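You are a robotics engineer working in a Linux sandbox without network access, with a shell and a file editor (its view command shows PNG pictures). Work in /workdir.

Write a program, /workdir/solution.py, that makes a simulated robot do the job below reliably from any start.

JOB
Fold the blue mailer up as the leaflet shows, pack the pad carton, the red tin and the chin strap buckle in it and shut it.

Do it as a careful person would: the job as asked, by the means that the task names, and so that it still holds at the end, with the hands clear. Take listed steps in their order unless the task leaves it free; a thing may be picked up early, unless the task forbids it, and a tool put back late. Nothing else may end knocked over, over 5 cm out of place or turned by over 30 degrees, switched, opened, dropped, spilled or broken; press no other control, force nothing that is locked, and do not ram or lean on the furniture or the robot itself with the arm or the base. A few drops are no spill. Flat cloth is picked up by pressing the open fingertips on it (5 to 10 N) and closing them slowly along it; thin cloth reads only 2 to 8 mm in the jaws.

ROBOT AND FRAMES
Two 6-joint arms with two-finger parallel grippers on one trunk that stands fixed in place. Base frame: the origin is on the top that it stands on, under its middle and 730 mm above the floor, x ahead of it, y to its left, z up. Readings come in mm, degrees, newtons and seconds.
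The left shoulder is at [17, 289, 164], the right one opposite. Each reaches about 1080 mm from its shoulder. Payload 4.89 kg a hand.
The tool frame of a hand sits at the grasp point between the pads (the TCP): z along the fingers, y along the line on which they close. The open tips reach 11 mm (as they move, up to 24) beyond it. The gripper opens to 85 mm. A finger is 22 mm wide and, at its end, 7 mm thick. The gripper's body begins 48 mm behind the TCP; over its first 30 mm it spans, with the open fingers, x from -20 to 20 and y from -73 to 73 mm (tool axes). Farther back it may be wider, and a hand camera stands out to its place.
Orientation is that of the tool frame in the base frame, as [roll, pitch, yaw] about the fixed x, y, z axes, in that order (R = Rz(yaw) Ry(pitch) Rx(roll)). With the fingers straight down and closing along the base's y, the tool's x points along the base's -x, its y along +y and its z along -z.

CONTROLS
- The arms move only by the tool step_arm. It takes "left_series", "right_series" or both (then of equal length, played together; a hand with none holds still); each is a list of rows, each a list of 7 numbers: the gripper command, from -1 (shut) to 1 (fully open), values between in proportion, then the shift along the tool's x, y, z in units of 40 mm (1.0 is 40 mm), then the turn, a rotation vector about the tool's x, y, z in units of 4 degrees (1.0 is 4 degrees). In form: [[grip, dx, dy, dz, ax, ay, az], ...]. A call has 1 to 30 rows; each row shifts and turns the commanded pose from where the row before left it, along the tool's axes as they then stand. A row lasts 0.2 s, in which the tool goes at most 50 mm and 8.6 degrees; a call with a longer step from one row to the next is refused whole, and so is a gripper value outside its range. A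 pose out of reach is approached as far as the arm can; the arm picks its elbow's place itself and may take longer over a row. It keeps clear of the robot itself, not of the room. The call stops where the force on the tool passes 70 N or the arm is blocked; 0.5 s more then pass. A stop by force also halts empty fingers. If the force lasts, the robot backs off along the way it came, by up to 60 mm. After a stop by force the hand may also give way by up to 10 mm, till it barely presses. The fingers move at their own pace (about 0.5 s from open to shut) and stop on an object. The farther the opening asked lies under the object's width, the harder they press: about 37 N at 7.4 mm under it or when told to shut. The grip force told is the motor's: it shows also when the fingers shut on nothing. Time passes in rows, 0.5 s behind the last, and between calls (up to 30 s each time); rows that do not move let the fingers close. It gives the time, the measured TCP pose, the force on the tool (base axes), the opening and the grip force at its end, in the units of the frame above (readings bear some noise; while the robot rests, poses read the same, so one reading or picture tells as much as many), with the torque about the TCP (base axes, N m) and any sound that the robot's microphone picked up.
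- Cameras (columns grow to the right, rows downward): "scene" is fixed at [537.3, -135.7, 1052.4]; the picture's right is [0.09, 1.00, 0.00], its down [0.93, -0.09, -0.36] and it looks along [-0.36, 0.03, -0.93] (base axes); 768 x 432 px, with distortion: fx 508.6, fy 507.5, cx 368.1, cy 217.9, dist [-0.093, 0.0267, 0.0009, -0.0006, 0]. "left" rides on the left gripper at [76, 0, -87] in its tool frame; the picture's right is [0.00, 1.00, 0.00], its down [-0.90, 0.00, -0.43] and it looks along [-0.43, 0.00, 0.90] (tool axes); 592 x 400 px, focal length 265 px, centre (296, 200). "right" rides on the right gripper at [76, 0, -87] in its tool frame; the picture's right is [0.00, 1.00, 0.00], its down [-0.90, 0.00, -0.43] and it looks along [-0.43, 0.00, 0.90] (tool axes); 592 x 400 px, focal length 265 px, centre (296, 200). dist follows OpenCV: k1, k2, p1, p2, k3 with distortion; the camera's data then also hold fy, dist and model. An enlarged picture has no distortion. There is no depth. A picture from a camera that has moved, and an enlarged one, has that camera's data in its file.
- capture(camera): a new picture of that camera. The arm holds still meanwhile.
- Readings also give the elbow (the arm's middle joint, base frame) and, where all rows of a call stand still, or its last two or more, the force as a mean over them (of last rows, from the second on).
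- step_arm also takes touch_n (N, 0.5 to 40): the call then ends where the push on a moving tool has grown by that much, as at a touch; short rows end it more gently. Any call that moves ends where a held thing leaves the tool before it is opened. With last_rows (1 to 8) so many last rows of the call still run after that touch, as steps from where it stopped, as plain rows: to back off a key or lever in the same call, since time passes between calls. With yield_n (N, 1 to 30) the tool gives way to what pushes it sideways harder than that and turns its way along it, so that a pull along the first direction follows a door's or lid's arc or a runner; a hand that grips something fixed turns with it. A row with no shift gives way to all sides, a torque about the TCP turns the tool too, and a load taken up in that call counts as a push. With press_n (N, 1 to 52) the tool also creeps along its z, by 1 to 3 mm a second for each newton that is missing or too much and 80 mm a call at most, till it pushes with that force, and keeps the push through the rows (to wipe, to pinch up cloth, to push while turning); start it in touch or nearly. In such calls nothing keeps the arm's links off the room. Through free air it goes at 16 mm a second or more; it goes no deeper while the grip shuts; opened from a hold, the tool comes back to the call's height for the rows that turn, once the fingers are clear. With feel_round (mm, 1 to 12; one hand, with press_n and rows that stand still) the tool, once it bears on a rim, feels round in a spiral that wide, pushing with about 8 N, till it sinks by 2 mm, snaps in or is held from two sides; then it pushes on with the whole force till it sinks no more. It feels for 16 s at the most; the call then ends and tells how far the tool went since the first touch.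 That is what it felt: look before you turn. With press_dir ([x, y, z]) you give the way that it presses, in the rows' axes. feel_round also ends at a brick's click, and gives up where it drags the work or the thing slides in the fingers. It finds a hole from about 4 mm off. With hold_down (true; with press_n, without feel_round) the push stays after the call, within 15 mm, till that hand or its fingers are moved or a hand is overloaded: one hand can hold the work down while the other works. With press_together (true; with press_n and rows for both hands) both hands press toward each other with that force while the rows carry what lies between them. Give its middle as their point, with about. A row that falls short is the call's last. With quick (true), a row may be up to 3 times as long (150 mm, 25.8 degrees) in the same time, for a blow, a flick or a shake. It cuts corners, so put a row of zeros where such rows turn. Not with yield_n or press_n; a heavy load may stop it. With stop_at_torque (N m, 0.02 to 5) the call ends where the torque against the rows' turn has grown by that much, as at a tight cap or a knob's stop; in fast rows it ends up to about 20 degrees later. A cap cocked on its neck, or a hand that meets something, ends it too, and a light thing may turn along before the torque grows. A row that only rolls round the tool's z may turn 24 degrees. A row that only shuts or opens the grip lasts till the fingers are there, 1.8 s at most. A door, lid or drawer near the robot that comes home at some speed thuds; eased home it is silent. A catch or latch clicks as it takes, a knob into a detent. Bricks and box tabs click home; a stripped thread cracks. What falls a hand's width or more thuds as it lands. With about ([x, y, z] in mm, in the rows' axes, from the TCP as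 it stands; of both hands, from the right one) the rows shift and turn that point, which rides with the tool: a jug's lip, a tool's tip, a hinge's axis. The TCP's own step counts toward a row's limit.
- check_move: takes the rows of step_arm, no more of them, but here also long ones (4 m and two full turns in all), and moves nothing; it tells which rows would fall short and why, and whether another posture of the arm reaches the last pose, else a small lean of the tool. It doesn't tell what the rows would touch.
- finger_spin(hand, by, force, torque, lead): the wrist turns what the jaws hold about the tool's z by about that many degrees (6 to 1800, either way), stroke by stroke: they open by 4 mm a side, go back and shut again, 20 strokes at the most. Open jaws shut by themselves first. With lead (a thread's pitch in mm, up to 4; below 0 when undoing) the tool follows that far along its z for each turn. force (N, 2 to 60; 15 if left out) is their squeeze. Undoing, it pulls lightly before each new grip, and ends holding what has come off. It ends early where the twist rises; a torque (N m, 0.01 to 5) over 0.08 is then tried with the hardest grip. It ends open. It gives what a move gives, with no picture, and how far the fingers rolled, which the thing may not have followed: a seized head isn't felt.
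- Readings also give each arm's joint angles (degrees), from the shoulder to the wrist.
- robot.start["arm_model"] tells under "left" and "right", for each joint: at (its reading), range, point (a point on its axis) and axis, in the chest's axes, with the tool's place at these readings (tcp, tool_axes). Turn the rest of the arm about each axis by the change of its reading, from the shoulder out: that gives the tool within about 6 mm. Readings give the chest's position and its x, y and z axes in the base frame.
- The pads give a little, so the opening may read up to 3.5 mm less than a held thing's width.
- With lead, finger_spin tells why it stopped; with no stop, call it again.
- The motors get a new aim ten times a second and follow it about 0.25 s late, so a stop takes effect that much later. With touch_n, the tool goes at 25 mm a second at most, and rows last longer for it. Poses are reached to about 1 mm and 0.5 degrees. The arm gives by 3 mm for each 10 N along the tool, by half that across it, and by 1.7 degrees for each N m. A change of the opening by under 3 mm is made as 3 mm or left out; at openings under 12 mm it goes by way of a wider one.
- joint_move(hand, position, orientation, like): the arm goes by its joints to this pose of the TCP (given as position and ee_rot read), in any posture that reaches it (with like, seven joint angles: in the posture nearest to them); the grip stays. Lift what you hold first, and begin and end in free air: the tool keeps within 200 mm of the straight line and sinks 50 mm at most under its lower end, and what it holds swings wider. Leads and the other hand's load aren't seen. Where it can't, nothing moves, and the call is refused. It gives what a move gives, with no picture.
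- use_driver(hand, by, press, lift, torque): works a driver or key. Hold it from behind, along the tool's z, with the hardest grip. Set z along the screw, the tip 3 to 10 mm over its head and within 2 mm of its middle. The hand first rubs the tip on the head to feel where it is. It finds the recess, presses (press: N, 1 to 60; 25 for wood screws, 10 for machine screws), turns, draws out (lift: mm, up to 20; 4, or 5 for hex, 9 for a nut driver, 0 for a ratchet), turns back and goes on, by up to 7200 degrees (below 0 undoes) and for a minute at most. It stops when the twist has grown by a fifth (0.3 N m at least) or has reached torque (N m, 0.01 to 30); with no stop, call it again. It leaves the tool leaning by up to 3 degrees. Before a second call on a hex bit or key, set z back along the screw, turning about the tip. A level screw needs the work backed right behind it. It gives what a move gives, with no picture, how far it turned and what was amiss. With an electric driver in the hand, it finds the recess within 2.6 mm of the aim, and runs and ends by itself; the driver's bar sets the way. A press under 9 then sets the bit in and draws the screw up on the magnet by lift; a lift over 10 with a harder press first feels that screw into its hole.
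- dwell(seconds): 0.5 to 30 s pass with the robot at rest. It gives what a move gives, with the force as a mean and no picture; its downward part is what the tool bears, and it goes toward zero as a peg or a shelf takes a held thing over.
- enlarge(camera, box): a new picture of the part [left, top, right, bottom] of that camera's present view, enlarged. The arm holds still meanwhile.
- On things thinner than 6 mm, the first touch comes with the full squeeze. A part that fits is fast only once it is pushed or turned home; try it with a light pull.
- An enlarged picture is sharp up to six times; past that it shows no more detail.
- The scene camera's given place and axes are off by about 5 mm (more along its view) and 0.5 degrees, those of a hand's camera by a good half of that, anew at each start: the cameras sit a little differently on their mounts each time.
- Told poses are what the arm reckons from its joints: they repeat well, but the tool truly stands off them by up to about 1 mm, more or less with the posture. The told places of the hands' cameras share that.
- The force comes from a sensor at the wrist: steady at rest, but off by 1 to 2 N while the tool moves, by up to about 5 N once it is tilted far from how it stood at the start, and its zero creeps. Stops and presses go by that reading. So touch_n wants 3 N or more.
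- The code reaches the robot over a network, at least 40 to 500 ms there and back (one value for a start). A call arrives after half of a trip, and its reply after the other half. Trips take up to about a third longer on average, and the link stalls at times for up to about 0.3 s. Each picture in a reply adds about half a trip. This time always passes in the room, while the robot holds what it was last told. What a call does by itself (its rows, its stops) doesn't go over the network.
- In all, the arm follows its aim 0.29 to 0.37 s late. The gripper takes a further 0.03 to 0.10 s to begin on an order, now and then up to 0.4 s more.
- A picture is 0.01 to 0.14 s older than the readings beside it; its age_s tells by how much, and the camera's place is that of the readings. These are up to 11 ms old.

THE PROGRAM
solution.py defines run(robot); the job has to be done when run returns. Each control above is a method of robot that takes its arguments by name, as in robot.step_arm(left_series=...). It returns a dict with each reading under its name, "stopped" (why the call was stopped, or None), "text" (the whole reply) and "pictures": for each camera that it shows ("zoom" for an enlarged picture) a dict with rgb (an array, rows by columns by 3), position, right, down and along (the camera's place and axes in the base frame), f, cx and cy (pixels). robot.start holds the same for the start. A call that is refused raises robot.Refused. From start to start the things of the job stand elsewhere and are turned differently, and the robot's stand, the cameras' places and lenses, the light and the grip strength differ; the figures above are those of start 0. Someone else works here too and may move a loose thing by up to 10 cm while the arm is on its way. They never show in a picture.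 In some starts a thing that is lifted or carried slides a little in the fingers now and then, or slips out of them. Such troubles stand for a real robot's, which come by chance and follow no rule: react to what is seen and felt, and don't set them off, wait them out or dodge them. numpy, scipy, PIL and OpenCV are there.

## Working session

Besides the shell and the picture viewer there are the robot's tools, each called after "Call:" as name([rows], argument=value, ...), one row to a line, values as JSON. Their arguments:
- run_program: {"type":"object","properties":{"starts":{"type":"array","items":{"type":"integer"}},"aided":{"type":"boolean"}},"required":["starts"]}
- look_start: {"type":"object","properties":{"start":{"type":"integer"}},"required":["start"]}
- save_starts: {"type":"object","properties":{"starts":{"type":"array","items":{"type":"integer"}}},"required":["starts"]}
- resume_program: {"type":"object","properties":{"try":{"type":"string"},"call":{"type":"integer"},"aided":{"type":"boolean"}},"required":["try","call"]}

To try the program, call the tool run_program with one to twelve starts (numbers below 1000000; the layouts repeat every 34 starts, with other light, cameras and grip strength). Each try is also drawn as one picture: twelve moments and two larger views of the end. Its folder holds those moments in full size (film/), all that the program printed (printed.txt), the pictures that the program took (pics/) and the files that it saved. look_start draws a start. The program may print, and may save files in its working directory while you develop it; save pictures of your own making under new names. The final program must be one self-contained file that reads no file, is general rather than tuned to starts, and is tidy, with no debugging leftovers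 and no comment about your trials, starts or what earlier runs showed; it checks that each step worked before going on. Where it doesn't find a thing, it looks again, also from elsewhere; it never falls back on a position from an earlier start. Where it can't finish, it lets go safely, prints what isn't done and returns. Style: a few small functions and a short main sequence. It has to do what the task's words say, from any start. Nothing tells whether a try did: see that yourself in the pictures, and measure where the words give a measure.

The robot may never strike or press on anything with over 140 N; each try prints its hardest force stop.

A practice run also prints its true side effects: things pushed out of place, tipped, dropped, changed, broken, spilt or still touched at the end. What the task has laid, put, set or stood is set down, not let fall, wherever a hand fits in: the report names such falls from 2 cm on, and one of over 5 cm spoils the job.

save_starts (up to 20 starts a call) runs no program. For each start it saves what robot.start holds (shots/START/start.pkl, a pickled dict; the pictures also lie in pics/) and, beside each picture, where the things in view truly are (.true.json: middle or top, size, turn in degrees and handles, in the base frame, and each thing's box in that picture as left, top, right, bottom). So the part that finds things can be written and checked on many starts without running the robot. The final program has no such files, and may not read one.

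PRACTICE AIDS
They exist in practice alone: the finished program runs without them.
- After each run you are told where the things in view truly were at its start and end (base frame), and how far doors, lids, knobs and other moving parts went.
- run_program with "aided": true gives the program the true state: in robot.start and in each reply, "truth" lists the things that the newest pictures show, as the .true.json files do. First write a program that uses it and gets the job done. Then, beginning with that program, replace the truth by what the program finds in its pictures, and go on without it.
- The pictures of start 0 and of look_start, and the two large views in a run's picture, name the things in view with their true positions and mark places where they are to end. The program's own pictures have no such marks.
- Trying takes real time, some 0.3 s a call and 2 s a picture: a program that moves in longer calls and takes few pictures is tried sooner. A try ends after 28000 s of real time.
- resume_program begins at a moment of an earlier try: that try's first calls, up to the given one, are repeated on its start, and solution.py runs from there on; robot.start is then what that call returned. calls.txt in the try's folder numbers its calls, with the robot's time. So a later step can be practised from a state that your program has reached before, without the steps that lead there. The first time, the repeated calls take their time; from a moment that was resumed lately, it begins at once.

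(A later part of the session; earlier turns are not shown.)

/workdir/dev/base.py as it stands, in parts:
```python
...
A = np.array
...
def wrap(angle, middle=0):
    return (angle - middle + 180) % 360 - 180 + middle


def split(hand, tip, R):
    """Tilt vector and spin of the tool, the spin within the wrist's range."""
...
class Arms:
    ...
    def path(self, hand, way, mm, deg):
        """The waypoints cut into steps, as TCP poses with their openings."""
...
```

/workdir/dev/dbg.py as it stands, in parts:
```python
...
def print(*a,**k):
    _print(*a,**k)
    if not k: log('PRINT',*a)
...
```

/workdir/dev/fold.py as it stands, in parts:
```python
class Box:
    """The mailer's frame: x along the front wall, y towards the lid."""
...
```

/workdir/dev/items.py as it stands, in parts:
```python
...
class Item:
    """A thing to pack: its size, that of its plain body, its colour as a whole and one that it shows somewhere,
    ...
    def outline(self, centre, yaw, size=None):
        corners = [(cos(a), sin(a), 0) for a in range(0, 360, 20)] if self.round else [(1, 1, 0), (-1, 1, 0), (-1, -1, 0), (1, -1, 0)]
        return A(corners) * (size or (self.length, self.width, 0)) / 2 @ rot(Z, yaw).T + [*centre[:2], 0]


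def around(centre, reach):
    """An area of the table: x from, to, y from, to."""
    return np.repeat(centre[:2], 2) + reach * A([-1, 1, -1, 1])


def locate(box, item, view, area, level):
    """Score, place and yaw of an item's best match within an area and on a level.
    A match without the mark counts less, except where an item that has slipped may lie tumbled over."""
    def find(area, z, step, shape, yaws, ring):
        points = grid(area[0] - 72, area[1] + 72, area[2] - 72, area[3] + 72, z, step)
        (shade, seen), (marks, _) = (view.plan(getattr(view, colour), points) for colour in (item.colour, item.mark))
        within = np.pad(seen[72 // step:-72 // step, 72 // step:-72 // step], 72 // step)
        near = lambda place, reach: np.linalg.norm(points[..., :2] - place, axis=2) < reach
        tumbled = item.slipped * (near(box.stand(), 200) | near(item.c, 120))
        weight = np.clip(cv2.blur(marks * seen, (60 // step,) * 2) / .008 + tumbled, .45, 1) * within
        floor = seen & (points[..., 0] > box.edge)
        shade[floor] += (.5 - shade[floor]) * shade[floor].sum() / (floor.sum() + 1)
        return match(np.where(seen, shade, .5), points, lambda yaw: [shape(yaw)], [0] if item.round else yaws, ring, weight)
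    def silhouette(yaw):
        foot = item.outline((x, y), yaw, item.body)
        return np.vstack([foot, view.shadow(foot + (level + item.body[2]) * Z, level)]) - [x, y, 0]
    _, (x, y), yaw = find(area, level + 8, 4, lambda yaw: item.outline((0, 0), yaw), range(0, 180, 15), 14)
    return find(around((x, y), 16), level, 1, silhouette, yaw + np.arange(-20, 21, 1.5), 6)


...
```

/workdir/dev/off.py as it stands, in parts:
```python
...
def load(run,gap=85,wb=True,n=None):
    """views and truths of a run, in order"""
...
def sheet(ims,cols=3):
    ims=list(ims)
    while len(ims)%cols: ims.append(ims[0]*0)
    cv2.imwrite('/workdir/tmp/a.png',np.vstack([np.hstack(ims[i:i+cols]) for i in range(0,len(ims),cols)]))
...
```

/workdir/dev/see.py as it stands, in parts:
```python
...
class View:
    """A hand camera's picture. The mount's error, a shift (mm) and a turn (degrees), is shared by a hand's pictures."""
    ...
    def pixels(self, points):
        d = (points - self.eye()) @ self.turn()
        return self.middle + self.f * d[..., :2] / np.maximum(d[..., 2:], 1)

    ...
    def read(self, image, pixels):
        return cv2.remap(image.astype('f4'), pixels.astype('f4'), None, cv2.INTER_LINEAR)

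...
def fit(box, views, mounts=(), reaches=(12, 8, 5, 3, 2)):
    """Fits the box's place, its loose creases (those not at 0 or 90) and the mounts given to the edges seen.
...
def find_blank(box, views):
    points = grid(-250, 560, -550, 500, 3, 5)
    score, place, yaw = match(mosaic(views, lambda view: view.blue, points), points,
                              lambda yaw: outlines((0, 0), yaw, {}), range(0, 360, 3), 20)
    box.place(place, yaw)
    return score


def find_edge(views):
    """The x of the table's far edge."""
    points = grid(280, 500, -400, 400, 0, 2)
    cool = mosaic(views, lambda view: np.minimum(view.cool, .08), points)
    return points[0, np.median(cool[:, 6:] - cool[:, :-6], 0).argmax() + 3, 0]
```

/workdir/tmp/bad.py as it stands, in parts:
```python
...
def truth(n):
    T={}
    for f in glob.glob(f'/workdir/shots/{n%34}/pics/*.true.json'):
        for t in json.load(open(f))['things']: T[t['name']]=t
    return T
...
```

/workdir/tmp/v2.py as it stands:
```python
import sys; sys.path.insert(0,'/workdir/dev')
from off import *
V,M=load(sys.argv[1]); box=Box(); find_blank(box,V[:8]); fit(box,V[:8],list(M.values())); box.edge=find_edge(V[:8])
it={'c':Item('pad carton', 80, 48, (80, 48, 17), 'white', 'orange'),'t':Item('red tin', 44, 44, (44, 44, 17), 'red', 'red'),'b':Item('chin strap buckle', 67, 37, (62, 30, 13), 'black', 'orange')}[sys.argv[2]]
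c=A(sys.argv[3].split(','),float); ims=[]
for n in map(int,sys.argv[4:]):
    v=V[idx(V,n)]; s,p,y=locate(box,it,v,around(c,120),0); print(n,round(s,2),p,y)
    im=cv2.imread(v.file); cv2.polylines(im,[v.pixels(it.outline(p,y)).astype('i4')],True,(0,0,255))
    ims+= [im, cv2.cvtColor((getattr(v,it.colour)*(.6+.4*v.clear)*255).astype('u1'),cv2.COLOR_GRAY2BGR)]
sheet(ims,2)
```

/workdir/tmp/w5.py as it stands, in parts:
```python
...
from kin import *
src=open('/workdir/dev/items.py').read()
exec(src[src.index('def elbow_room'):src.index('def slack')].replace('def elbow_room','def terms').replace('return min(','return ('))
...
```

View /workdir/tmp/a.png

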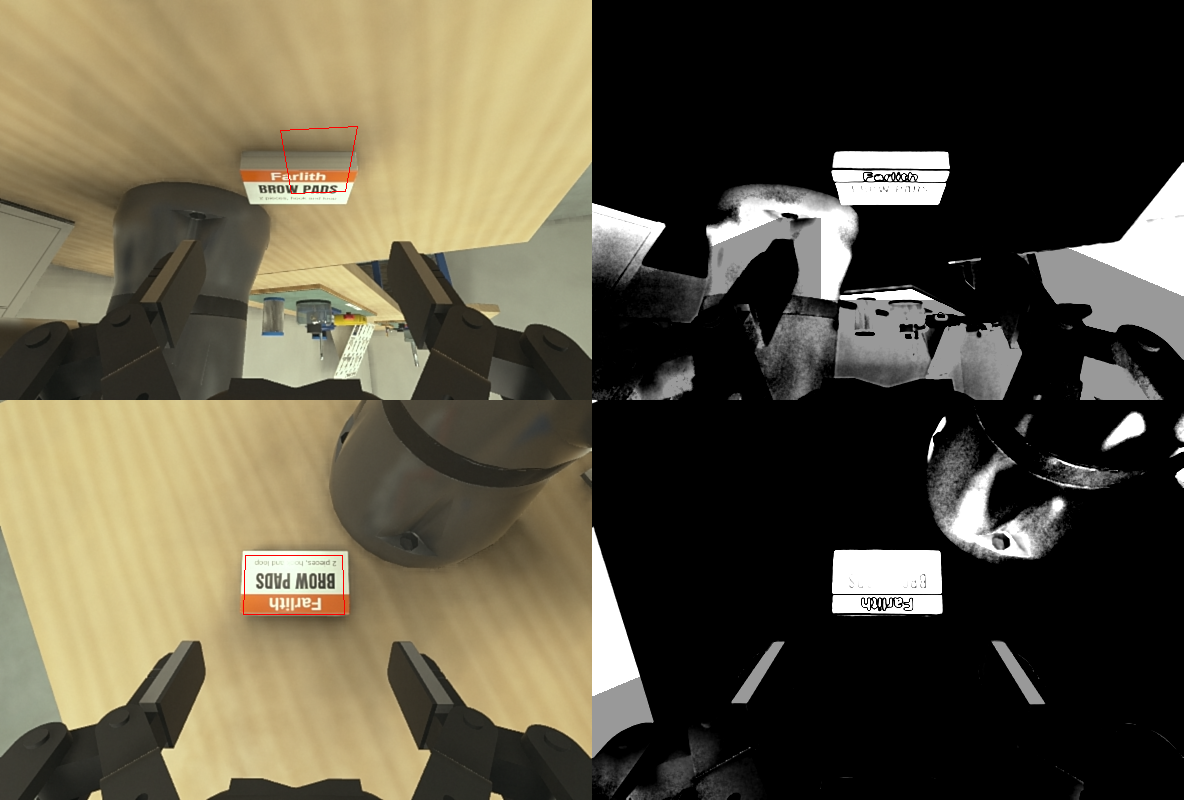

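```bash
cd /workdir && python3 - <<'E'
def sub(f,a,b):
    s=open(f).read(); assert s.count(a)==1,(f,a); open(f,'w').write(s.replace(a,b))
sub('dev/items.py',"return find(around((x, y), 16), level, 1, silhouette, yaw + np.arange(-20, 21, 1.5), 6)","return find(around((x, y), 20), level, 1, silhouette, yaw + np.r_[-20:21:1.5, 70:111:1.5], 6)")
E
python3 tmp/v2.py 098_start492 c 193,-385 325 359 392
cat > tmp/close.py <<'E'
import sys; sys.path[:0]=['/workdir/dev']
from off import *
import off
cv2.setNumThreads(1)
old={**off.__dict__}; src=open('/workdir/dev_bak14/items.py').read(); exec(src,old)
items=[Item('pad carton', 80, 48, (80, 48, 17), 'white', 'orange'),Item('red tin', 44, 44, (44, 44, 17), 'red', 'red'),Item('chin strap buckle', 67, 37, (62, 30, 13), 'black', 'orange')]
N=0;tt=np.zeros(2)
for run in sys.argv[1:]:
    R=f'/workdir/runs/{run}'
    V,M=load(run,n=8); box=Box(); find_blank(box,V); fit(box,V,list(M.values())); box.edge=find_edge(V); G={v.hand:v.gain for v in V}
    caps=[int(c[0]) for c in (l.split() for l in open(R+'/calls.txt')) if c[3]=='capture']
    js=sorted([f for f in glob.glob(R+'/pics/*.png') if '000_' not in f],key=lambda f:int(os.path.basename(f).split('_')[0]))
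    TT={json.loads(l)[0]:{t['name']:t for t in json.loads(l)[1]} for l in open(R+'/truth.txt')}
    for f,c in zip(js,caps):
        if 'scene' in f: continue
        p=json.load(open(f[:-4]+'.json')); h='left' if 'left' in f else 'right'
        if p['position'][2]>230: continue
        p['rgb']=cv2.imread(f)[:,:,::-1]; v=View(p,72,M[h],G[h])
        for it in items:
            t=TT.get(c,{}).get(it.name)
            if not t or t['centre'][2]>10 or 5<t['tilt']<175 or np.linalg.norm(v.pixels(A([t['centre']]))[0]-[296,175])>60: continue
            it.slipped=t['tilt']>90; it.c=A(t['centre'][:2]); r=[]
            for k,L in enumerate((old['locate'],locate)):
                t0=time.time(); s,pl,y=L(box,it,v,around(it.c,120),0); tt[k]+=time.time()-t0; r.append((s,np.linalg.norm(pl-it.c),0 if it.round else abs(wrap(2*(y-t['yaw']))/2)))
            N+=1; r=A(r)
            if np.abs(r[0]-r[1]).max()>.03 or r[1,1]>4 or r[1,2]>5 or r[1,0]<.52: print(run,c,it.name,r.round(2).tolist(),flush=True)
print(N,tt/N)
E
(python3 tmp/close.py 097_start{0,1,3,4,5,6} 096_start{0,2,3} > tmp/s0.txt 2>&1 & python3 tmp/close.py 097_start{7,8,9,10} $(ls runs | grep -E "^06[67]" | head -10) > tmp/s1.txt 2>&1; wait); cat tmp/s0.txt tmp/s1.txt
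```

```text
325 0.75 [ 190. -383.] 154.0
359 0.75 [ 190. -383.] 154.0
392 0.81 [ 194. -385.] 154.0
097_start1 364 pad carton [[0.06, 97.32, 84.5], [0.07, 108.85, 8.5]]
097_start1 585 pad carton [[0.63, 4.12, 0.5], [0.67, 2.24, 0.5]]
097_start4 304 pad carton [[0.39, 22.02, 88.5], [0.52, 3.61, 6.0]]
097_start4 334 pad carton [[0.38, 21.1, 88.5], [0.53, 3.16, 4.5]]
097_start4 364 pad carton [[0.41, 22.0, 87.0], [0.41, 22.0, 87.0]]
097_start4 394 pad carton [[0.4, 20.1, 87.0], [0.4, 20.1, 87.0]]
097_start4 424 pad carton [[0.5, 2.83, 0.0], [0.5, 2.83, 0.0]]
097_start6 297 pad carton [[0.5, 2.0, 3.0], [0.5, 2.0, 3.0]]
096_start2 315 red tin [[0.07, 6.71, 0.0], [0.07, 6.71, 0.0]]
118 [0.1  0.19]
097_start7 234 pad carton [[0.59, 6.4, 0.5], [0.59, 6.4, 0.5]]
097_start7 242 pad carton [[0.58, 6.08, 7.0], [0.58, 6.08, 7.0]]
097_start8 463 red tin [[0.14, 95.88, 0.0], [0.14, 95.88, 0.0]]
097_start9 281 pad carton [[0.43, 2.24, 2.0], [0.43, 2.24, 2.0]]
066_start235 256 pad carton [[0.61, 9.22, 0.5], [0.61, 9.22, 0.5]]
066_start240 275 chin strap buckle [[0.69, 4.47, 1.0], [0.69, 4.47, 1.0]]
118 [0.09 0.17]
```

```bash
cd /workdir && cat > tmp/v3.py <<'E'
import sys; sys.path.insert(0,'/workdir/dev')
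from off import *
it=Item('pad carton', 80, 48, (80, 48, 17), 'white', 'orange'); ims=[]
for a in sys.argv[1:]:
    run,c=a.split(':'); c=int(c); R=f'/workdir/runs/{run}'
    V,M=load(run,n=8); box=Box(); find_blank(box,V); fit(box,V,list(M.values())); box.edge=find_edge(V); G={v.hand:v.gain for v in V}
    caps=[int(c[0]) for c in (l.split() for l in open(R+'/calls.txt')) if c[3]=='capture']
    js=sorted([f for f in glob.glob(R+'/pics/*.png') if '000_' not in f],key=lambda f:int(os.path.basename(f).split('_')[0]))
    TT={json.loads(l)[0]:{t['name']:t for t in json.loads(l)[1]} for l in open(R+'/truth.txt')}
    f=js[caps.index(c)]; p=json.load(open(f[:-4]+'.json')); h='left' if 'left' in f else 'right'; p['rgb']=cv2.imread(f)[:,:,::-1]; v=View(p,72,M[h],G[h]); t=TT[c][it.name]
    it.slipped=t['tilt']>90; it.c=A(t['centre'][:2]); s,pl,y=locate(box,it,v,around(it.c,120),0); print(a,t['centre'],t['yaw'],s,pl,y,box.edge)
    im=cv2.imread(f); cv2.polylines(im,[v.pixels(it.outline(pl,y)).astype('i4')],True,(0,0,255))
    ims.append(np.vstack([im, cv2.cvtColor((v.white*(.6+.4*v.clear)*255).astype('u1'),cv2.COLOR_GRAY2BGR)]))
sheet(ims,3)
E
python3 tmp/v3.py 097_start4:364 066_start235:256 097_start7:234
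```

```text
097_start4:364 [386.0, -133.0, 9.0] 37.0 0.40579697489738464 [ 364. -133.] 130.0 398
066_start235:256 [326.0, -303.0, 9.0] -49.0 0.6115103960037231 [ 319. -297.] 131.5 398
097_start7:234 [116.0, -305.0, 9.0] 159.0 0.5888499617576599 [ 112. -310.] 158.5 346
```

View /workdir/tmp/a.png

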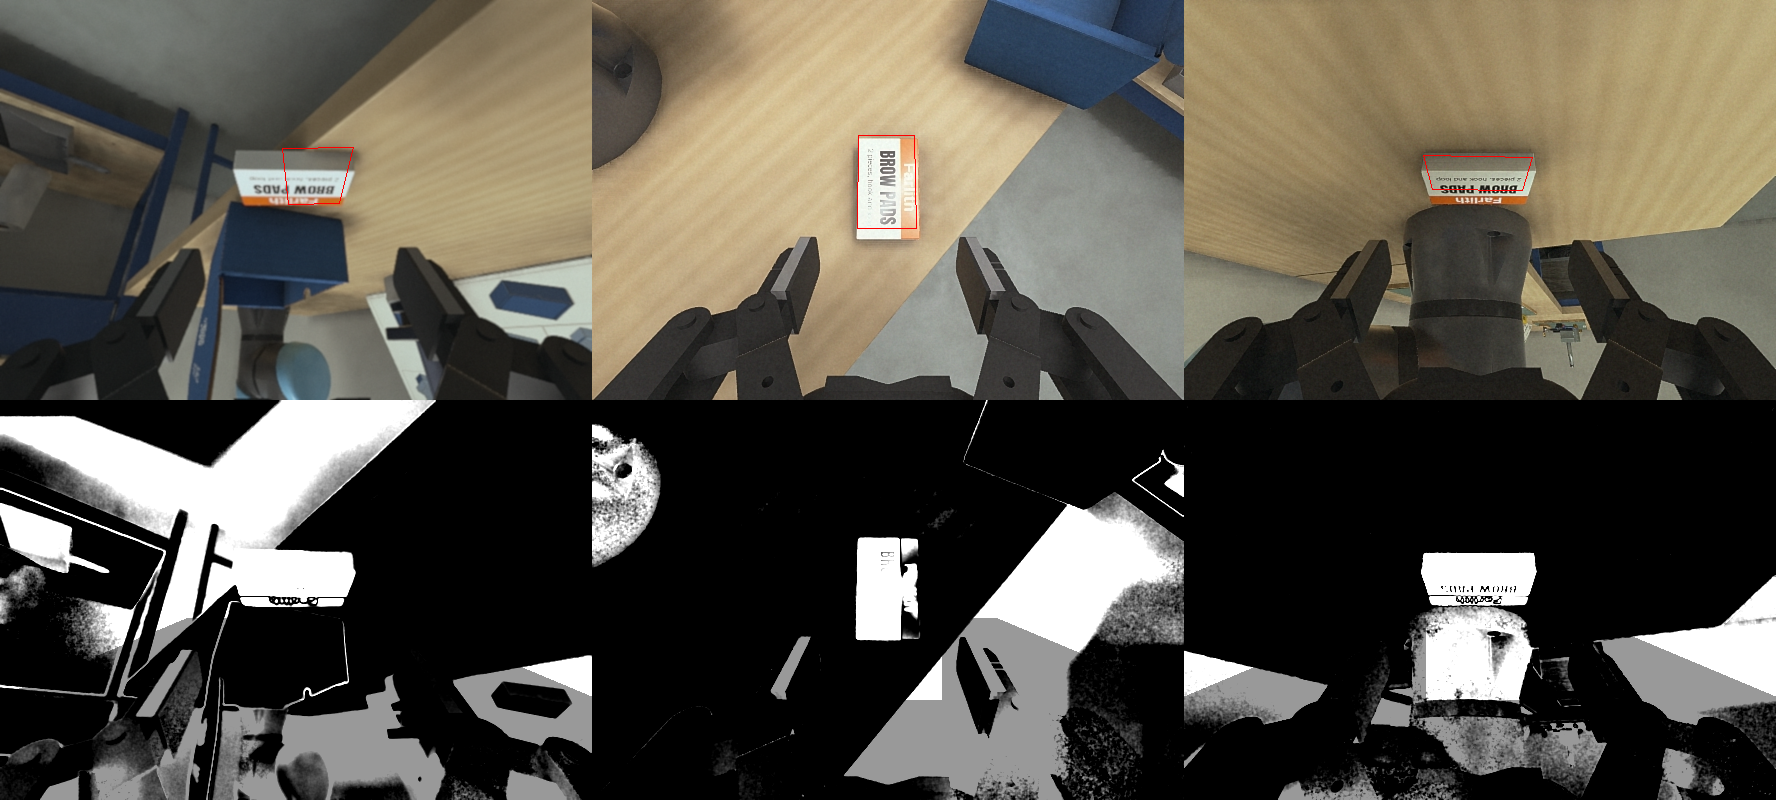

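```bash
cd /workdir && cat dev/final.py && python3 dev/final.py && sed -n 1,22p solution.py && cat dev/model.py && grep -n "^# " solution.py && python3 - <<'E'
import ast,re
src=open('solution.py').read(); t=ast.parse(src)
names=[n.name for n in ast.walk(t) if isinstance(n,ast.FunctionDef)]
print(len(names),'functions; unused:',[n for n in set(names) if len(re.findall(r'\b'+n+r'\b',src))<2])
print('longest',sorted([(n.end_lineno-n.lineno+1,n.name) for n in ast.walk(t) if isinstance(n,ast.FunctionDef)])[-8:])
print('max line',max(map(len,src.split('\n'))), sum(len(l)>130 for l in src.split('\n')))
for n in ast.walk(t):
    if isinstance(n,ast.FunctionDef):
        used={m.id for m in ast.walk(n) if isinstance(m,ast.Name) and isinstance(m.ctx,ast.Load)}
        st={m.id for m in ast.walk(n) if isinstance(m,ast.Name) and isinstance(m.ctx,ast.Store)}|{a.arg for a in n.args.args}
        u=st-used-{'_','self'}
        if u: print(n.name,u)
E
```

```text
"""builds the final solution.py without any development helpers"""
import re,py_compile
D='/workdir/dev/'
HEAD='''"""Folds the mailer as its leaflet shows, packs the three items and shuts it.

Lengths are in mm, angles in degrees. The box is tracked by fitting a model of its panels to the hand
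cameras' pictures; every fold and every packed item is confirmed in a picture before the next step.
"""
'''
parts=[('base','Moving the arms'),('model','The model of the mailer'),('see','Seeing'),('fold','Folding'),('items','Handling the items'),('lid','Shutting the lid'),('main','The job')]
out=HEAD
for name,title in parts:
    s=open(D+name+'.py').read()
    s=re.sub(r'; (show|state|log)\(arms,box.*','',s)
    s=re.sub(r'(?m)^ *(show|state|log|lookinfo)\(.*\n','',s).replace('    robot=Spy(robot)\n','').strip('\n')+'\n'
    mark=f'# ---- {title}\n\n'
    out+=s.replace('def unit(',mark+'def unit(') if name=='base' else '\n\n'+mark+s
assert not re.search(r'\b(show|log|lookinfo|Spy|state)\(|truth',out)
open('/workdir/solution.py','w').write(out); py_compile.compile('/workdir/solution.py',doraise=True)
print(out.count('\n'),'lines')
1424 lines
"""Folds the mailer as its leaflet shows, packs the three items and shuts it.

Lengths are in mm, angles in degrees. The box is tracked by fitting a model of its panels to the hand
cameras' pictures; every fold and every packed item is confirmed in a picture before the next step.
"""
import copy
import re

import numpy as np
import cv2
from scipy.optimize import least_squares, minimize
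from scipy.spatial.distance import cdist
from scipy.spatial.transform import Rotation

A = np.array
X, Y, Z = np.eye(3)
HANDS = ('left', 'right')
HIGH = 250
DOWN = np.diag([-1., 1., -1.])
SIGN = {'left': 1, 'right': -1}
SHOULDER = {hand: A([60., 420 * sign, 164]) for hand, sign in SIGN.items()}



def blank():
    """The flat mailer's panels as name: (parent, outline); an outline's last side is its crease."""
    both = lambda half: half + [(-u, v) for u, v in half[::-1]]
    panels = {'base': (None, both([(93.3, -56.5), (93.3, 56.5)])),
              'front': ('base', both([(-90, -56.5), (-90, -119)])),
              'back': ('base', both([(90, 56.5), (90, 118.7)])),
              'lid': ('back', both([(82.4, 118.7), (82.4, 229.5)])),
              'tuck': ('lid', both([(78, 229.5), (78, 264), (75, 275), (67, 283), (56, 286)]))}
    ear = [(90, 60), (143, 60), (143, 99.5), (118, 114.5), (90, 116)]
    wing = [(82.4 + p, 118.7 + s) for p, s in ((0, 3), (15, 8), (30, 19), (42, 33), (54, 50), (54, 84.5), (0, 103.5))]
    for side in (-1, 1):
        half = {'front ear': ('front', [(u, -v) for u, v in ear[::-1]]), 'back ear': ('back', ear), 'wing': ('lid', wing),
                'outer': ('base', [(93.3, -58), (156.3, -58), (156.3, 58), (93.3, 58)]),
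                'ridge': (('outer', side), [(156.3, -54), (163.2, -54), (163.2, 54), (156.3, 54)]),
                'inner': (('ridge', side), [(163.2, -54), (225, -51), (225, 51), (163.2, 54)])}
        panels.update({(name, side): (parent, [(side * u, v) for u, v in outline[::side]]) for name, (parent, outline) in half.items()})
    return {name: (parent, A([(u, v, 1.5) for u, v in outline])) for name, (parent, outline) in panels.items()}


def slab(outline):
    """A panel as a solid: its planes' normals and offsets, and which of them are blue rather than cut."""
    ends = np.roll(outline, -1, 0)
    normals = A([unit(np.cross(side, Z)) for side in ends - outline])
    beside = ((outline + ends) / 2 + normals)[:, :2]
    joined = [any(cv2.pointPolygonTest(o[:, :2].astype('f4'), tuple(p), False) > 0 for _, o in PANELS.values()) for p in beside]
    return np.vstack([normals, Z, -Z]), A([*np.sum(normals * outline, 1), 3, 0]), A(joined + [True, True])


def rims():
    """Points along the sides of both faces of all panels, with the side's direction and the panel's number."""
    found = []
    for number, (_, outline) in enumerate(PANELS.values()):
        for a, b in zip(outline, np.roll(outline, -1, 0)):
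            n = int(np.linalg.norm(b - a) / 7)
            found += [[*a + (b - a) * (i + .5) / n + face * Z, *unit(b - a), number] for i in range(n) for face in (-1.5, 1.5)]
    found = A(found)
    return found[:, :3], found[:, 3:6], found[:, 6].astype(int)


PANELS = blank()
SLABS = [slab(outline) for _, outline in PANELS.values()]
RIM, ALONG, OWNER = rims()
EARS, ROLL = ('front ear', 'back ear'), ('outer', 'ridge', 'inner')


def parts(names, side, angle):
    return {(name, side): angle for name in names}


def pair(name, angle):
    return {(name, side): angle for side in (-1, 1)}


def frames(centre, yaw, angles):
    """The panels' turns and shifts from the flat blank's frame to the base frame."""
    out = {None: (rot(Z, yaw), A([centre[0], centre[1], 0.]))}
    for name, (parent, outline) in PANELS.items():
        R, t = out[parent]
        turn = rot(outline[-1] - outline[0], -angles.get(name, 0))
        out[name] = R @ turn, t + R @ (outline[0] - turn @ outline[0])
    return [A([out[name][i] for name in PANELS]) for i in (0, 1)]


def outlines(centre, yaw, angles):
    return [outline @ R.T + t for (_, outline), R, t in zip(PANELS.values(), *frames(centre, yaw, angles))]


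def rim_points(box, shift=0, angles=None):
    Rs, ts = frames(box.c, box.yaw, angles or box.angles)
    return np.einsum('nij,nj->ni', Rs[OWNER], RIM + shift) + ts[OWNER]
28:# ---- Moving the arms
194:# ---- The model of the mailer
268:# ---- Seeing
554:# ---- Folding
910:# ---- Handling the items
1287:# ---- Shutting the lid
1372:# ---- The job
169 functions; unused: ['run']
longest [(19, 'raise_back'), (20, 'take'), (23, 'fit'), (23, 'fold_side'), (23, 'move'), (24, 'elbow_room'), (25, 'shut_lid'), (28, 'run')]
max line 147 13
backed {'tip'}
```

```bash
cd /workdir && grep -n "def backed" -A14 dev/*.py | head -40 && diff <(cat tmp/final_v6.py) solution.py
```

```text
dev/items.py:130:def backed(pose, mm):
dev/items.py-131-    tip, R, _ = grip(pose)
dev/items.py-132-    return pose - [*(R[:, 2] * mm), 0, 0]
dev/items.py-133-
dev/items.py-134-
dev/items.py-135-def holds(item):
dev/items.py-136-    """Poses and widths by which to take an item, the best first and by one end last, without those that failed twice."""
dev/items.py-137-    turns = range(0, 360, 20) if item.round else (0, 180, 90, 270)
dev/items.py-138-    found = [(A([*item.c, item.z, item.yaw + turn, tilt]), item.length if turn % 180 else item.width)
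dev/items.py-139-             for tilt in (15, 25, 35, -35, -45) for turn in turns]
dev/items.py-140-    ends = [(pose - [*rot(Z, pose[3]) @ X * (item.length - width) * .6, 0, 0], width) for pose, width in found if pose[4] == -45]
dev/items.py-141-    found = sorted(found, key=lambda hold: abs(hold[0][4]) + 40 * (hold[1] > item.width)) + ends
dev/items.py-142-    return [(pose, width) for pose, width in found if sum(np.abs(wrap(pose - old)).max() < 8 for old in item.tried) < 2]
dev/items.py-143-
dev/items.py-144-
955c955
<     return find(around((x, y), 16), level, 1, silhouette, yaw + np.arange(-20, 21, 1.5), 6)
---
>     return find(around((x, y), 20), level, 1, silhouette, yaw + np.r_[-20:21:1.5, 70:111:1.5], 6)
```

```bash
cd /workdir && sed -i '131s/.*/    _, R, _ = grip(pose)/' dev/items.py && python3 dev/final.py && diff tmp/final_v6.py solution.py; cp solution.py tmp/final_v7.py; python3 -m pyflakes solution.py 2>&1 | head; wc solution.py; cp -r dev dev_bak15
```

```text
1424 lines
955c955
<     return find(around((x, y), 16), level, 1, silhouette, yaw + np.arange(-20, 21, 1.5), 6)
---
>     return find(around((x, y), 20), level, 1, silhouette, yaw + np.r_[-20:21:1.5, 70:111:1.5], 6)
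1040c1040
<     tip, R, _ = grip(pose)
---
>     _, R, _ = grip(pose)
python3.13: No module named pyflakes
 1424  9276 65728 solution.py
```

```bash
cd /workdir && sed -n 1,420p solution.py
```

```text
"""Folds the mailer as its leaflet shows, packs the three items and shuts it.

Lengths are in mm, angles in degrees. The box is tracked by fitting a model of its panels to the hand
cameras' pictures; every fold and every packed item is confirmed in a picture before the next step.
"""
import copy
import re

import numpy as np
import cv2
from scipy.optimize import least_squares, minimize
from scipy.spatial.distance import cdist
from scipy.spatial.transform import Rotation

A = np.array
X, Y, Z = np.eye(3)
HANDS = ('left', 'right')
HIGH = 250
DOWN = np.diag([-1., 1., -1.])
SIGN = {'left': 1, 'right': -1}
SHOULDER = {hand: A([60., 420 * sign, 164]) for hand, sign in SIGN.items()}


class Failed(Exception):
    """A step did not work."""


# ---- Moving the arms

def unit(v):
    return A(v, float) / np.linalg.norm(v)


def rot(axis, deg):
    return Rotation.from_rotvec(unit(axis) * np.radians(deg)).as_matrix()


def cos(deg):
    return np.cos(np.radians(deg))


def sin(deg):
    return np.sin(np.radians(deg))


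def tool(z, x):
    """Tool axes with the fingers along z and the camera towards x."""
    z = unit(z)
    x = unit(x - z * np.dot(x, z))
    return np.column_stack([x, np.cross(z, x), z])


def lean(towards, deg, camera):
    """Fingers down, camera as given, then the hand tilted to one side."""
    return rot(np.cross(Z, towards), deg) @ tool(-Z, camera)


def tip_length(gap):
    """How far the fingertips reach beyond the TCP at this opening."""
    return np.sqrt(57.5 ** 2 - (gap / 2 - 5.7) ** 2) - 33


def other(hand):
    return HANDS[hand == 'left']


def bearing(hand, tip, R):
    """The direction of the arm's plane, in degrees."""
    x, y, _ = tip - 260 * R[:, 2] - SHOULDER[hand]
    return np.degrees(np.arctan2(y, x) + SIGN[hand] * np.arcsin(min(134 / np.hypot(x, y), 1)))


def wrap(angle, middle=0):
    return (angle - middle + 180) % 360 - 180 + middle


def split(hand, tip, R):
    """Tilt vector and spin of the tool, the spin within the wrist's range."""
    axis = np.cross(-Z, R[:, 2])
    tilt = axis / max(np.linalg.norm(axis), 1e-9) * np.arccos(np.clip(-R[2, 2], -1, 1))
    x = Rotation.from_rotvec(-tilt).apply(R[:, 0])
    spin = wrap(np.degrees(np.arctan2(-x[1], -x[0])), bearing(hand, tip, R))
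    return A([tilt[0], tilt[1], np.radians(spin)])


def join(angles):
    return (Rotation.from_rotvec([*angles[:2], 0]) * Rotation.from_rotvec([0, 0, angles[2]])).as_matrix() @ DOWN


def shortfall(reply):
    """The line of a reply that tells of a pose out of reach, if there is one."""
    return next((line for line in reply.splitlines() if 'out of reach' in line), None)


def near_miss(stop):
    """Whether a call ended only because a pose was missed by a little."""
    misses = A(re.findall(r'short by ([\d.]+) mm and ([\d.]+) deg', stop), float)
    return len(misses) > 0 and (misses <= [8, 3]).all()


class Arms:
    """Moves the hands along waypoints (fingertip position, axes, opening)."""

    def __init__(self, robot):
        self.robot = robot
        self.now = robot.start
        self.gap = {h: min(self.opening(h), 85) for h in HANDS}
        self.aim = {h: self.tcp(h) for h in HANDS}
        self.pressed, self.laden, self.gripping, self.clicks = set(), set(), {}, 0
        self.mount, self.gain = {h: np.zeros(6) for h in HANDS}, {}

    def tcp(self, hand):
        R = Rotation.from_euler('xyz', self.now[hand + '_ee_rot'], degrees=True).as_matrix()
        return A(self.now[hand + '_position'], float), R

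    def tip(self, hand):
        p, R = self.tcp(hand)
        return p + R[:, 2] * tip_length(self.opening(hand))

    def opening(self, hand):
        return self.now[hand + '_finger_gap']

    def squeezing(self, hand):
        return self.now[hand + '_finger_force'] > 4

    def here(self, hand, shift=(0, 0, 0), gap=None):
        """The waypoint of the pose last aimed at, shifted or with another opening."""
        (p, R), gap = self.aim[hand], self.gap[hand] if gap is None else gap
        return p + R[:, 2] * tip_length(gap) + shift, R, gap

    def path(self, hand, way, mm, deg):
        """The waypoints cut into steps, as TCP poses with their openings."""
        p, R = self.aim[hand]
        steps = []
        for tip, R1, gap in way:
            tip0 = p + R[:, 2] * tip_length(gap)
            a0, a1 = split(hand, tip0, R), split(hand, tip, R1)
            turn = np.degrees(np.linalg.norm(a1 - a0))
            n = int(max(np.linalg.norm(tip - tip0) / mm, turn / deg) - 1e-3) + 1
            for t in np.arange(1, n + 1) / n:
                R = join(a0 + (a1 - a0) * t)
                p = tip0 + (tip - tip0) * t - R[:, 2] * tip_length(gap)
                steps.append((p, R, gap))
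        return steps

    def rows(self, hand, steps):
        rows = []
        for q, Q, gap in steps:
            p, R = self.aim[hand]
            turn = Rotation.from_matrix(R.T @ Q).as_rotvec(degrees=True)
            rows.append([float(v) for v in (gap / 42.5 - 1, *R.T @ (q - p) / 40, *turn / 4)])
            self.aim[hand], self.gap[hand] = (q, Q), gap
        return rows

    def sync(self, *hands):
        self.aim.update({h: self.tcp(h) for h in hands})

    def move(self, ways, mm=42, deg=7.5, **options):
        """Plays the ways of one or both hands and tells whether a touch ended them. Goes on after a harmless stop."""
        paths = {h: self.path(h, way, mm, deg) for h, way in ways.items()}
        n = max(map(len, paths.values()))
        for i in range(0, n, 30):
            series = {h + '_series': self.rows(h, (path + path[-1:] * n)[i:min(i + 30, n)]) for h, path in paths.items()}
            self.now = self.robot.step_arm(**series, **options)
            self.clicks += str(self.now.get('heard')).count('click')
            stop = self.now['stopped'] or shortfall(self.now['text'])
            if stop or 'press_n' in options:
                self.sync(*ways)
            if not stop:
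                continue
            if 'as was asked' in stop:
                return True
            unloaded = 'left the tool' in stop and ('press_n' in options or not self.gripping.keys() & ways)
            if not (unloaded or near_miss(stop)):
                raise Failed(stop)
            done = i + int(re.search(r'row (\d+)', stop).group(1)) - unloaded
            rest = {h: [(p + R[:, 2] * tip_length(gap), R, gap) for p, R, gap in path[done:] or path[-1:]]
                    for h, path in paths.items()}
            return done < n and self.move(rest, **options)
        return False

    def go(self, hand, *way, **options):
        return self.move({hand: way}, **options)

    def press(self, hand, direction, newtons, *way, **options):
        along = self.aim[hand][1].T @ unit(direction)
        self.pressed.add(hand)
        return self.go(hand, *way, press_n=newtons, press_dir=along.tolist(), **options)

    def wait(self, seconds):
        self.now = self.robot.dwell(seconds=seconds)


# ---- The model of the mailer

def blank():
    """The flat mailer's panels as name: (parent, outline); an outline's last side is its crease."""
    both = lambda half: half + [(-u, v) for u, v in half[::-1]]
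    panels = {'base': (None, both([(93.3, -56.5), (93.3, 56.5)])),
              'front': ('base', both([(-90, -56.5), (-90, -119)])),
              'back': ('base', both([(90, 56.5), (90, 118.7)])),
              'lid': ('back', both([(82.4, 118.7), (82.4, 229.5)])),
              'tuck': ('lid', both([(78, 229.5), (78, 264), (75, 275), (67, 283), (56, 286)]))}
    ear = [(90, 60), (143, 60), (143, 99.5), (118, 114.5), (90, 116)]
    wing = [(82.4 + p, 118.7 + s) for p, s in ((0, 3), (15, 8), (30, 19), (42, 33), (54, 50), (54, 84.5), (0, 103.5))]
    for side in (-1, 1):
        half = {'front ear': ('front', [(u, -v) for u, v in ear[::-1]]), 'back ear': ('back', ear), 'wing': ('lid', wing),
                'outer': ('base', [(93.3, -58), (156.3, -58), (156.3, 58), (93.3, 58)]),
                'ridge': (('outer', side), [(156.3, -54), (163.2, -54), (163.2, 54), (156.3, 54)]),
                'inner': (('ridge', side), [(163.2, -54), (225, -51), (225, 51), (163.2, 54)])}
        panels.update({(name, side): (parent, [(side * u, v) for u, v in outline[::side]]) for name, (parent, outline) in half.items()})
    return {name: (parent, A([(u, v, 1.5) for u, v in outline])) for name, (parent, outline) in panels.items()}


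def slab(outline):
    """A panel as a solid: its planes' normals and offsets, and which of them are blue rather than cut."""
    ends = np.roll(outline, -1, 0)
    normals = A([unit(np.cross(side, Z)) for side in ends - outline])
    beside = ((outline + ends) / 2 + normals)[:, :2]
    joined = [any(cv2.pointPolygonTest(o[:, :2].astype('f4'), tuple(p), False) > 0 for _, o in PANELS.values()) for p in beside]
    return np.vstack([normals, Z, -Z]), A([*np.sum(normals * outline, 1), 3, 0]), A(joined + [True, True])


def rims():
    """Points along the sides of both faces of all panels, with the side's direction and the panel's number."""
    found = []
    for number, (_, outline) in enumerate(PANELS.values()):
        for a, b in zip(outline, np.roll(outline, -1, 0)):
            n = int(np.linalg.norm(b - a) / 7)
            found += [[*a + (b - a) * (i + .5) / n + face * Z, *unit(b - a), number] for i in range(n) for face in (-1.5, 1.5)]
    found = A(found)
    return found[:, :3], found[:, 3:6], found[:, 6].astype(int)


PANELS = blank()
SLABS = [slab(outline) for _, outline in PANELS.values()]
RIM, ALONG, OWNER = rims()
EARS, ROLL = ('front ear', 'back ear'), ('outer', 'ridge', 'inner')


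def parts(names, side, angle):
    return {(name, side): angle for name in names}


def pair(name, angle):
    return {(name, side): angle for side in (-1, 1)}


def frames(centre, yaw, angles):
    """The panels' turns and shifts from the flat blank's frame to the base frame."""
    out = {None: (rot(Z, yaw), A([centre[0], centre[1], 0.]))}
    for name, (parent, outline) in PANELS.items():
        R, t = out[parent]
        turn = rot(outline[-1] - outline[0], -angles.get(name, 0))
        out[name] = R @ turn, t + R @ (outline[0] - turn @ outline[0])
    return [A([out[name][i] for name in PANELS]) for i in (0, 1)]


def outlines(centre, yaw, angles):
    return [outline @ R.T + t for (_, outline), R, t in zip(PANELS.values(), *frames(centre, yaw, angles))]


def rim_points(box, shift=0, angles=None):
    Rs, ts = frames(box.c, box.yaw, angles or box.angles)
    return np.einsum('nij,nj->ni', Rs[OWNER], RIM + shift) + ts[OWNER]


# ---- Seeing

def ramp(value, zero, one):
    return np.clip((value - zero) / (one - zero), 0, 1)


def white_balance(rgb):
    """The gains that give the table, the warmest large part of a picture, the colour of pale wood."""
    pixels = rgb[rgb.sum(2) > 140]
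    cool = pixels[:, 2] / (pixels[:, 0] + 1.)
    gain = A([186, 163, 124]) / np.median(pixels[cool <= np.percentile(cool, 14)], 0)
    return (gain / gain.mean()).astype('f4')


def balanced(rgb, gain):
    """A picture with these gains; a channel that is overexposed counts as much as the brightest."""
    even = rgb * gain
    return even + ramp(rgb, 246, 254) * (even.max(2, keepdims=True) - even)


class View:
    """A hand camera's picture. The mount's error, a shift (mm) and a turn (degrees), is shared by a hand's pictures."""

    def __init__(self, picture, gap, mount, gain):
        self.rgb = cv2.GaussianBlur(balanced(picture['rgb'].astype('f4'), gain), (0, 0), .6)
        self.position, self.f, self.middle = A(picture['position']), picture['f'], A([picture['cx'], picture['cy']]) - .5
        self.axes, self.mount = A([picture[way] for way in ('right', 'down', 'along')]).T, mount
        row, column = np.indices(self.rgb.shape[:2])
        aside = np.abs(column - self.middle[0])
        self.clear = ((row < 218 + .42 * np.maximum(aside - 110, 0)) | (aside < gap - 18) & (row < 300)).astype('f4')
        red, green, blue = np.moveaxis(self.rgb + 4, 2, 0)
        self.cool, warm, light = (blue - red) / (blue + red), (red - green) / (red + green), red + green + blue
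        wood = ((self.cool < -.04) & (self.cool > -.33) & (light > 120)).astype('f4') + 1e-3
        local = lambda image: cv2.blur(image * wood, (151, 151)) / cv2.blur(wood, (151, 151))
        tint, light, yellow = self.cool - local(self.cool), light / local(light), (green - blue) / (green + blue)
        bluest = np.percentile(np.append(self.cool[self.cool > .2], [.4] * 500), 80)
        self.blue = ramp(self.cool - max(bluest - .24, .06), -.04, .04)
        self.red = ramp(warm, .05, .1) * ramp(warm - 1.5 * yellow, .04, .12)
        self.orange = ramp(tint, -.08, -.16) * ramp(warm - local(warm), .04, .1) * (1 - self.red)
        self.white = np.maximum(self.orange, ramp(tint, .025, .06) * ramp(light, .45, .65) * ramp(self.cool, .21, .13))
        self.black = np.maximum(self.orange, ramp(tint, .02, .07) * ramp(light, .95, .72) * ramp(self.cool, .21, .13))

    def eye(self):
        return self.position + self.axes @ self.mount[:3]

    def turn(self):
        return self.axes @ Rotation.from_rotvec(self.mount[3:], degrees=True).as_matrix()

    def pixels(self, points):
        d = (points - self.eye()) @ self.turn()
        return self.middle + self.f * d[..., :2] / np.maximum(d[..., 2:], 1)

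    def rays(self, pixels):
        return np.insert((pixels - self.middle) / self.f, 2, 1, axis=-1) @ self.turn().T

    def read(self, image, pixels):
        return cv2.remap(image.astype('f4'), pixels.astype('f4'), None, cv2.INTER_LINEAR)

    def plan(self, image, grid):
        """An image of this view laid on a grid of points, and where it is seen at all."""
        pixels = self.pixels(grid)
        return self.read(image, pixels), self.read(self.clear, pixels) > .99

    def shadow(self, points, z):
        """The places at height z that these points hide."""
        eye = self.eye()
        return eye + (points - eye) * (eye[2] - z) / np.maximum(eye[2] - points[:, 2:], 60)


def grid(x0, x1, y0, y1, z, step):
    x, y = np.meshgrid(np.arange(x0, x1, step), np.arange(y0, y1, step))
    return np.dstack([x, y, x * 0 + z])


def match(shade, points, shapes, yaws, ring, weight=1):
    """Score, place and yaw at which the shapes cover the shade best, with none of it in a ring round them."""
    step, found = points[0, 1, 0] - points[0, 0, 0], []
    for yaw in yaws:
        polygons = [polygon[:, :2] / step for polygon in shapes(yaw)]
        size = int(max(np.abs(polygon).max() for polygon in polygons) + ring / step + 2)
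        inside = np.zeros((2 * size + 1,) * 2, np.uint8)
        for polygon in polygons:
            cv2.fillConvexPoly(inside, cv2.convexHull(np.round((polygon + size) * 16).astype(np.int32)), 1, shift=4)
        around = (cv2.distanceTransform(1 - inside, cv2.DIST_L2, 3) <= ring / step) & (inside == 0)
        kernel = cv2.GaussianBlur((inside / inside.sum() - around / around.sum()).astype('f4'), (0, 0), 1.5)
        _, score, _, (i, j) = cv2.minMaxLoc(cv2.filter2D(shade.astype('f4'), -1, kernel) * weight)
        found.append((score, yaw, points[j, i, :2]))
    score, yaw, place = max(found, key=lambda entry: entry[0])
    return score, place, yaw


def mosaic(views, shade, points):
    """The mean of the views' shades on the grid; a neutral value where none sees it."""
    plans = [view.plan(shade(view), points) for view in views]
    return (sum(plan * seen for plan, seen in plans) + .003) / (sum(seen for _, seen in plans) + .01)


def render(view, pixels, box):
    """The number of the panel that should show at each pixel, and whether it is blue there."""
    rays = view.rays(pixels)
    depth, panel, blue = (np.full(rays.shape[:-1], nothing) for nothing in (np.inf, -1, False))
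    for number, ((normals, offsets, printed), R, t) in enumerate(zip(SLABS, *frames(box.c, box.yaw, box.angles))):
        slope = rays @ R @ normals.T + 1e-12
        reach = (offsets - normals @ ((view.eye() - t) @ R)) / slope
        enter = np.where(slope < 0, reach, 0)
        hit = enter.max(-1) < np.minimum(np.where(slope > 0, reach, np.inf).min(-1), depth)
        depth[hit], panel[hit], blue[hit] = enter[hit].max(-1), number, printed[enter[hit].argmax(-1)]
    return panel, blue


def visible_rim(view, box):
    """The rim points at which the blue should end in a view: their numbers, their pixels and the ways out there."""
    pixels, ahead = view.pixels(rim_points(box)), view.pixels(rim_points(box, ALONG))
    out = (ahead - pixels)[:, ::-1] * [1, -1] / (np.linalg.norm(ahead - pixels, axis=1, keepdims=True) + 1e-9)
    panel, blue = render(view, pixels[:, None] + out[:, None] * [[-3], [-.3], [.3], [3]], box)
    flip = ~blue[:, 1]
    out[flip], blue[flip] = -out[flip], blue[flip, ::-1]
    good = blue[:, 0] & blue[:, 1] & ~blue[:, 2] & (panel[:, 1:3] == OWNER[:, None]).any(1)
    good &= (view.read(view.clear, pixels[:, None] + out[:, None] * [[-4], [4]]) > .99).all(1)
    return np.flatnonzero(good), pixels[good], out[good]


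def rim_offsets(view, pixels, out, reach):
    """How far out from each pixel the nearest end of the blue lies; nan where there is none within reach."""
    if not len(pixels):
        return np.zeros(0)
    offsets = np.arange(-reach - 2, reach + 2.1, .5)
    line = pixels[:, None] + out[:, None] * offsets[:, None]
    blue = view.read(view.blue, line) > .5
    drop = np.maximum(-np.gradient(view.read(view.rgb[..., 2] - view.rgb[..., 0], line), axis=1), 0) ** 2
    ends = blue[:, :-4] & blue[:, 2:-2] & blue[:, 3:-1] & ~blue[:, 4:]
    nearest = np.where(ends, np.abs(offsets[4:]), 99).argmin(1)
    drop *= np.abs(offsets - offsets[4:][nearest, None]) < 2.1
    return np.where(ends.any(1), drop @ offsets / (drop.sum(1) + 1e-6), np.nan)


def fit(box, views, mounts=(), reaches=(12, 8, 5, 3, 2)):
    """Fits the box's place, its loose creases (those not at 0 or 90) and the mounts given to the edges seen.
    Tells for each rim point that should show whether it does."""
    names = [name for name in box.angles if box.angles[name] % 90]
    x = start = np.hstack([box.c[:2], box.yaw, [box.angles[name] for name in names], *mounts])
    sure = np.hstack([[.03] * 3, [.15] * len(names), [.3, .3, .3, 2, 2, 2] * len(mounts)])
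    def misses(x):
        box.place(x[:2], x[2])
        box.angles.update(zip(names, x[3:]))
        for mount, values in zip(mounts, x[3 + len(names):].reshape(-1, 6)):
            mount[:] = values
        points = rim_points(box)
        return np.hstack([np.sum((view.pixels(points[numbers]) - pixels) * out, 1) - offset
                          for view, (numbers, pixels, out), offset in zip(views, marks, offsets)])
    def costs(x):
        miss = np.nan_to_num(misses(x)) * 3 / reach
        return np.hstack([np.sign(miss) * np.sqrt(np.log1p(miss ** 2)), (x - start) * sure])
```

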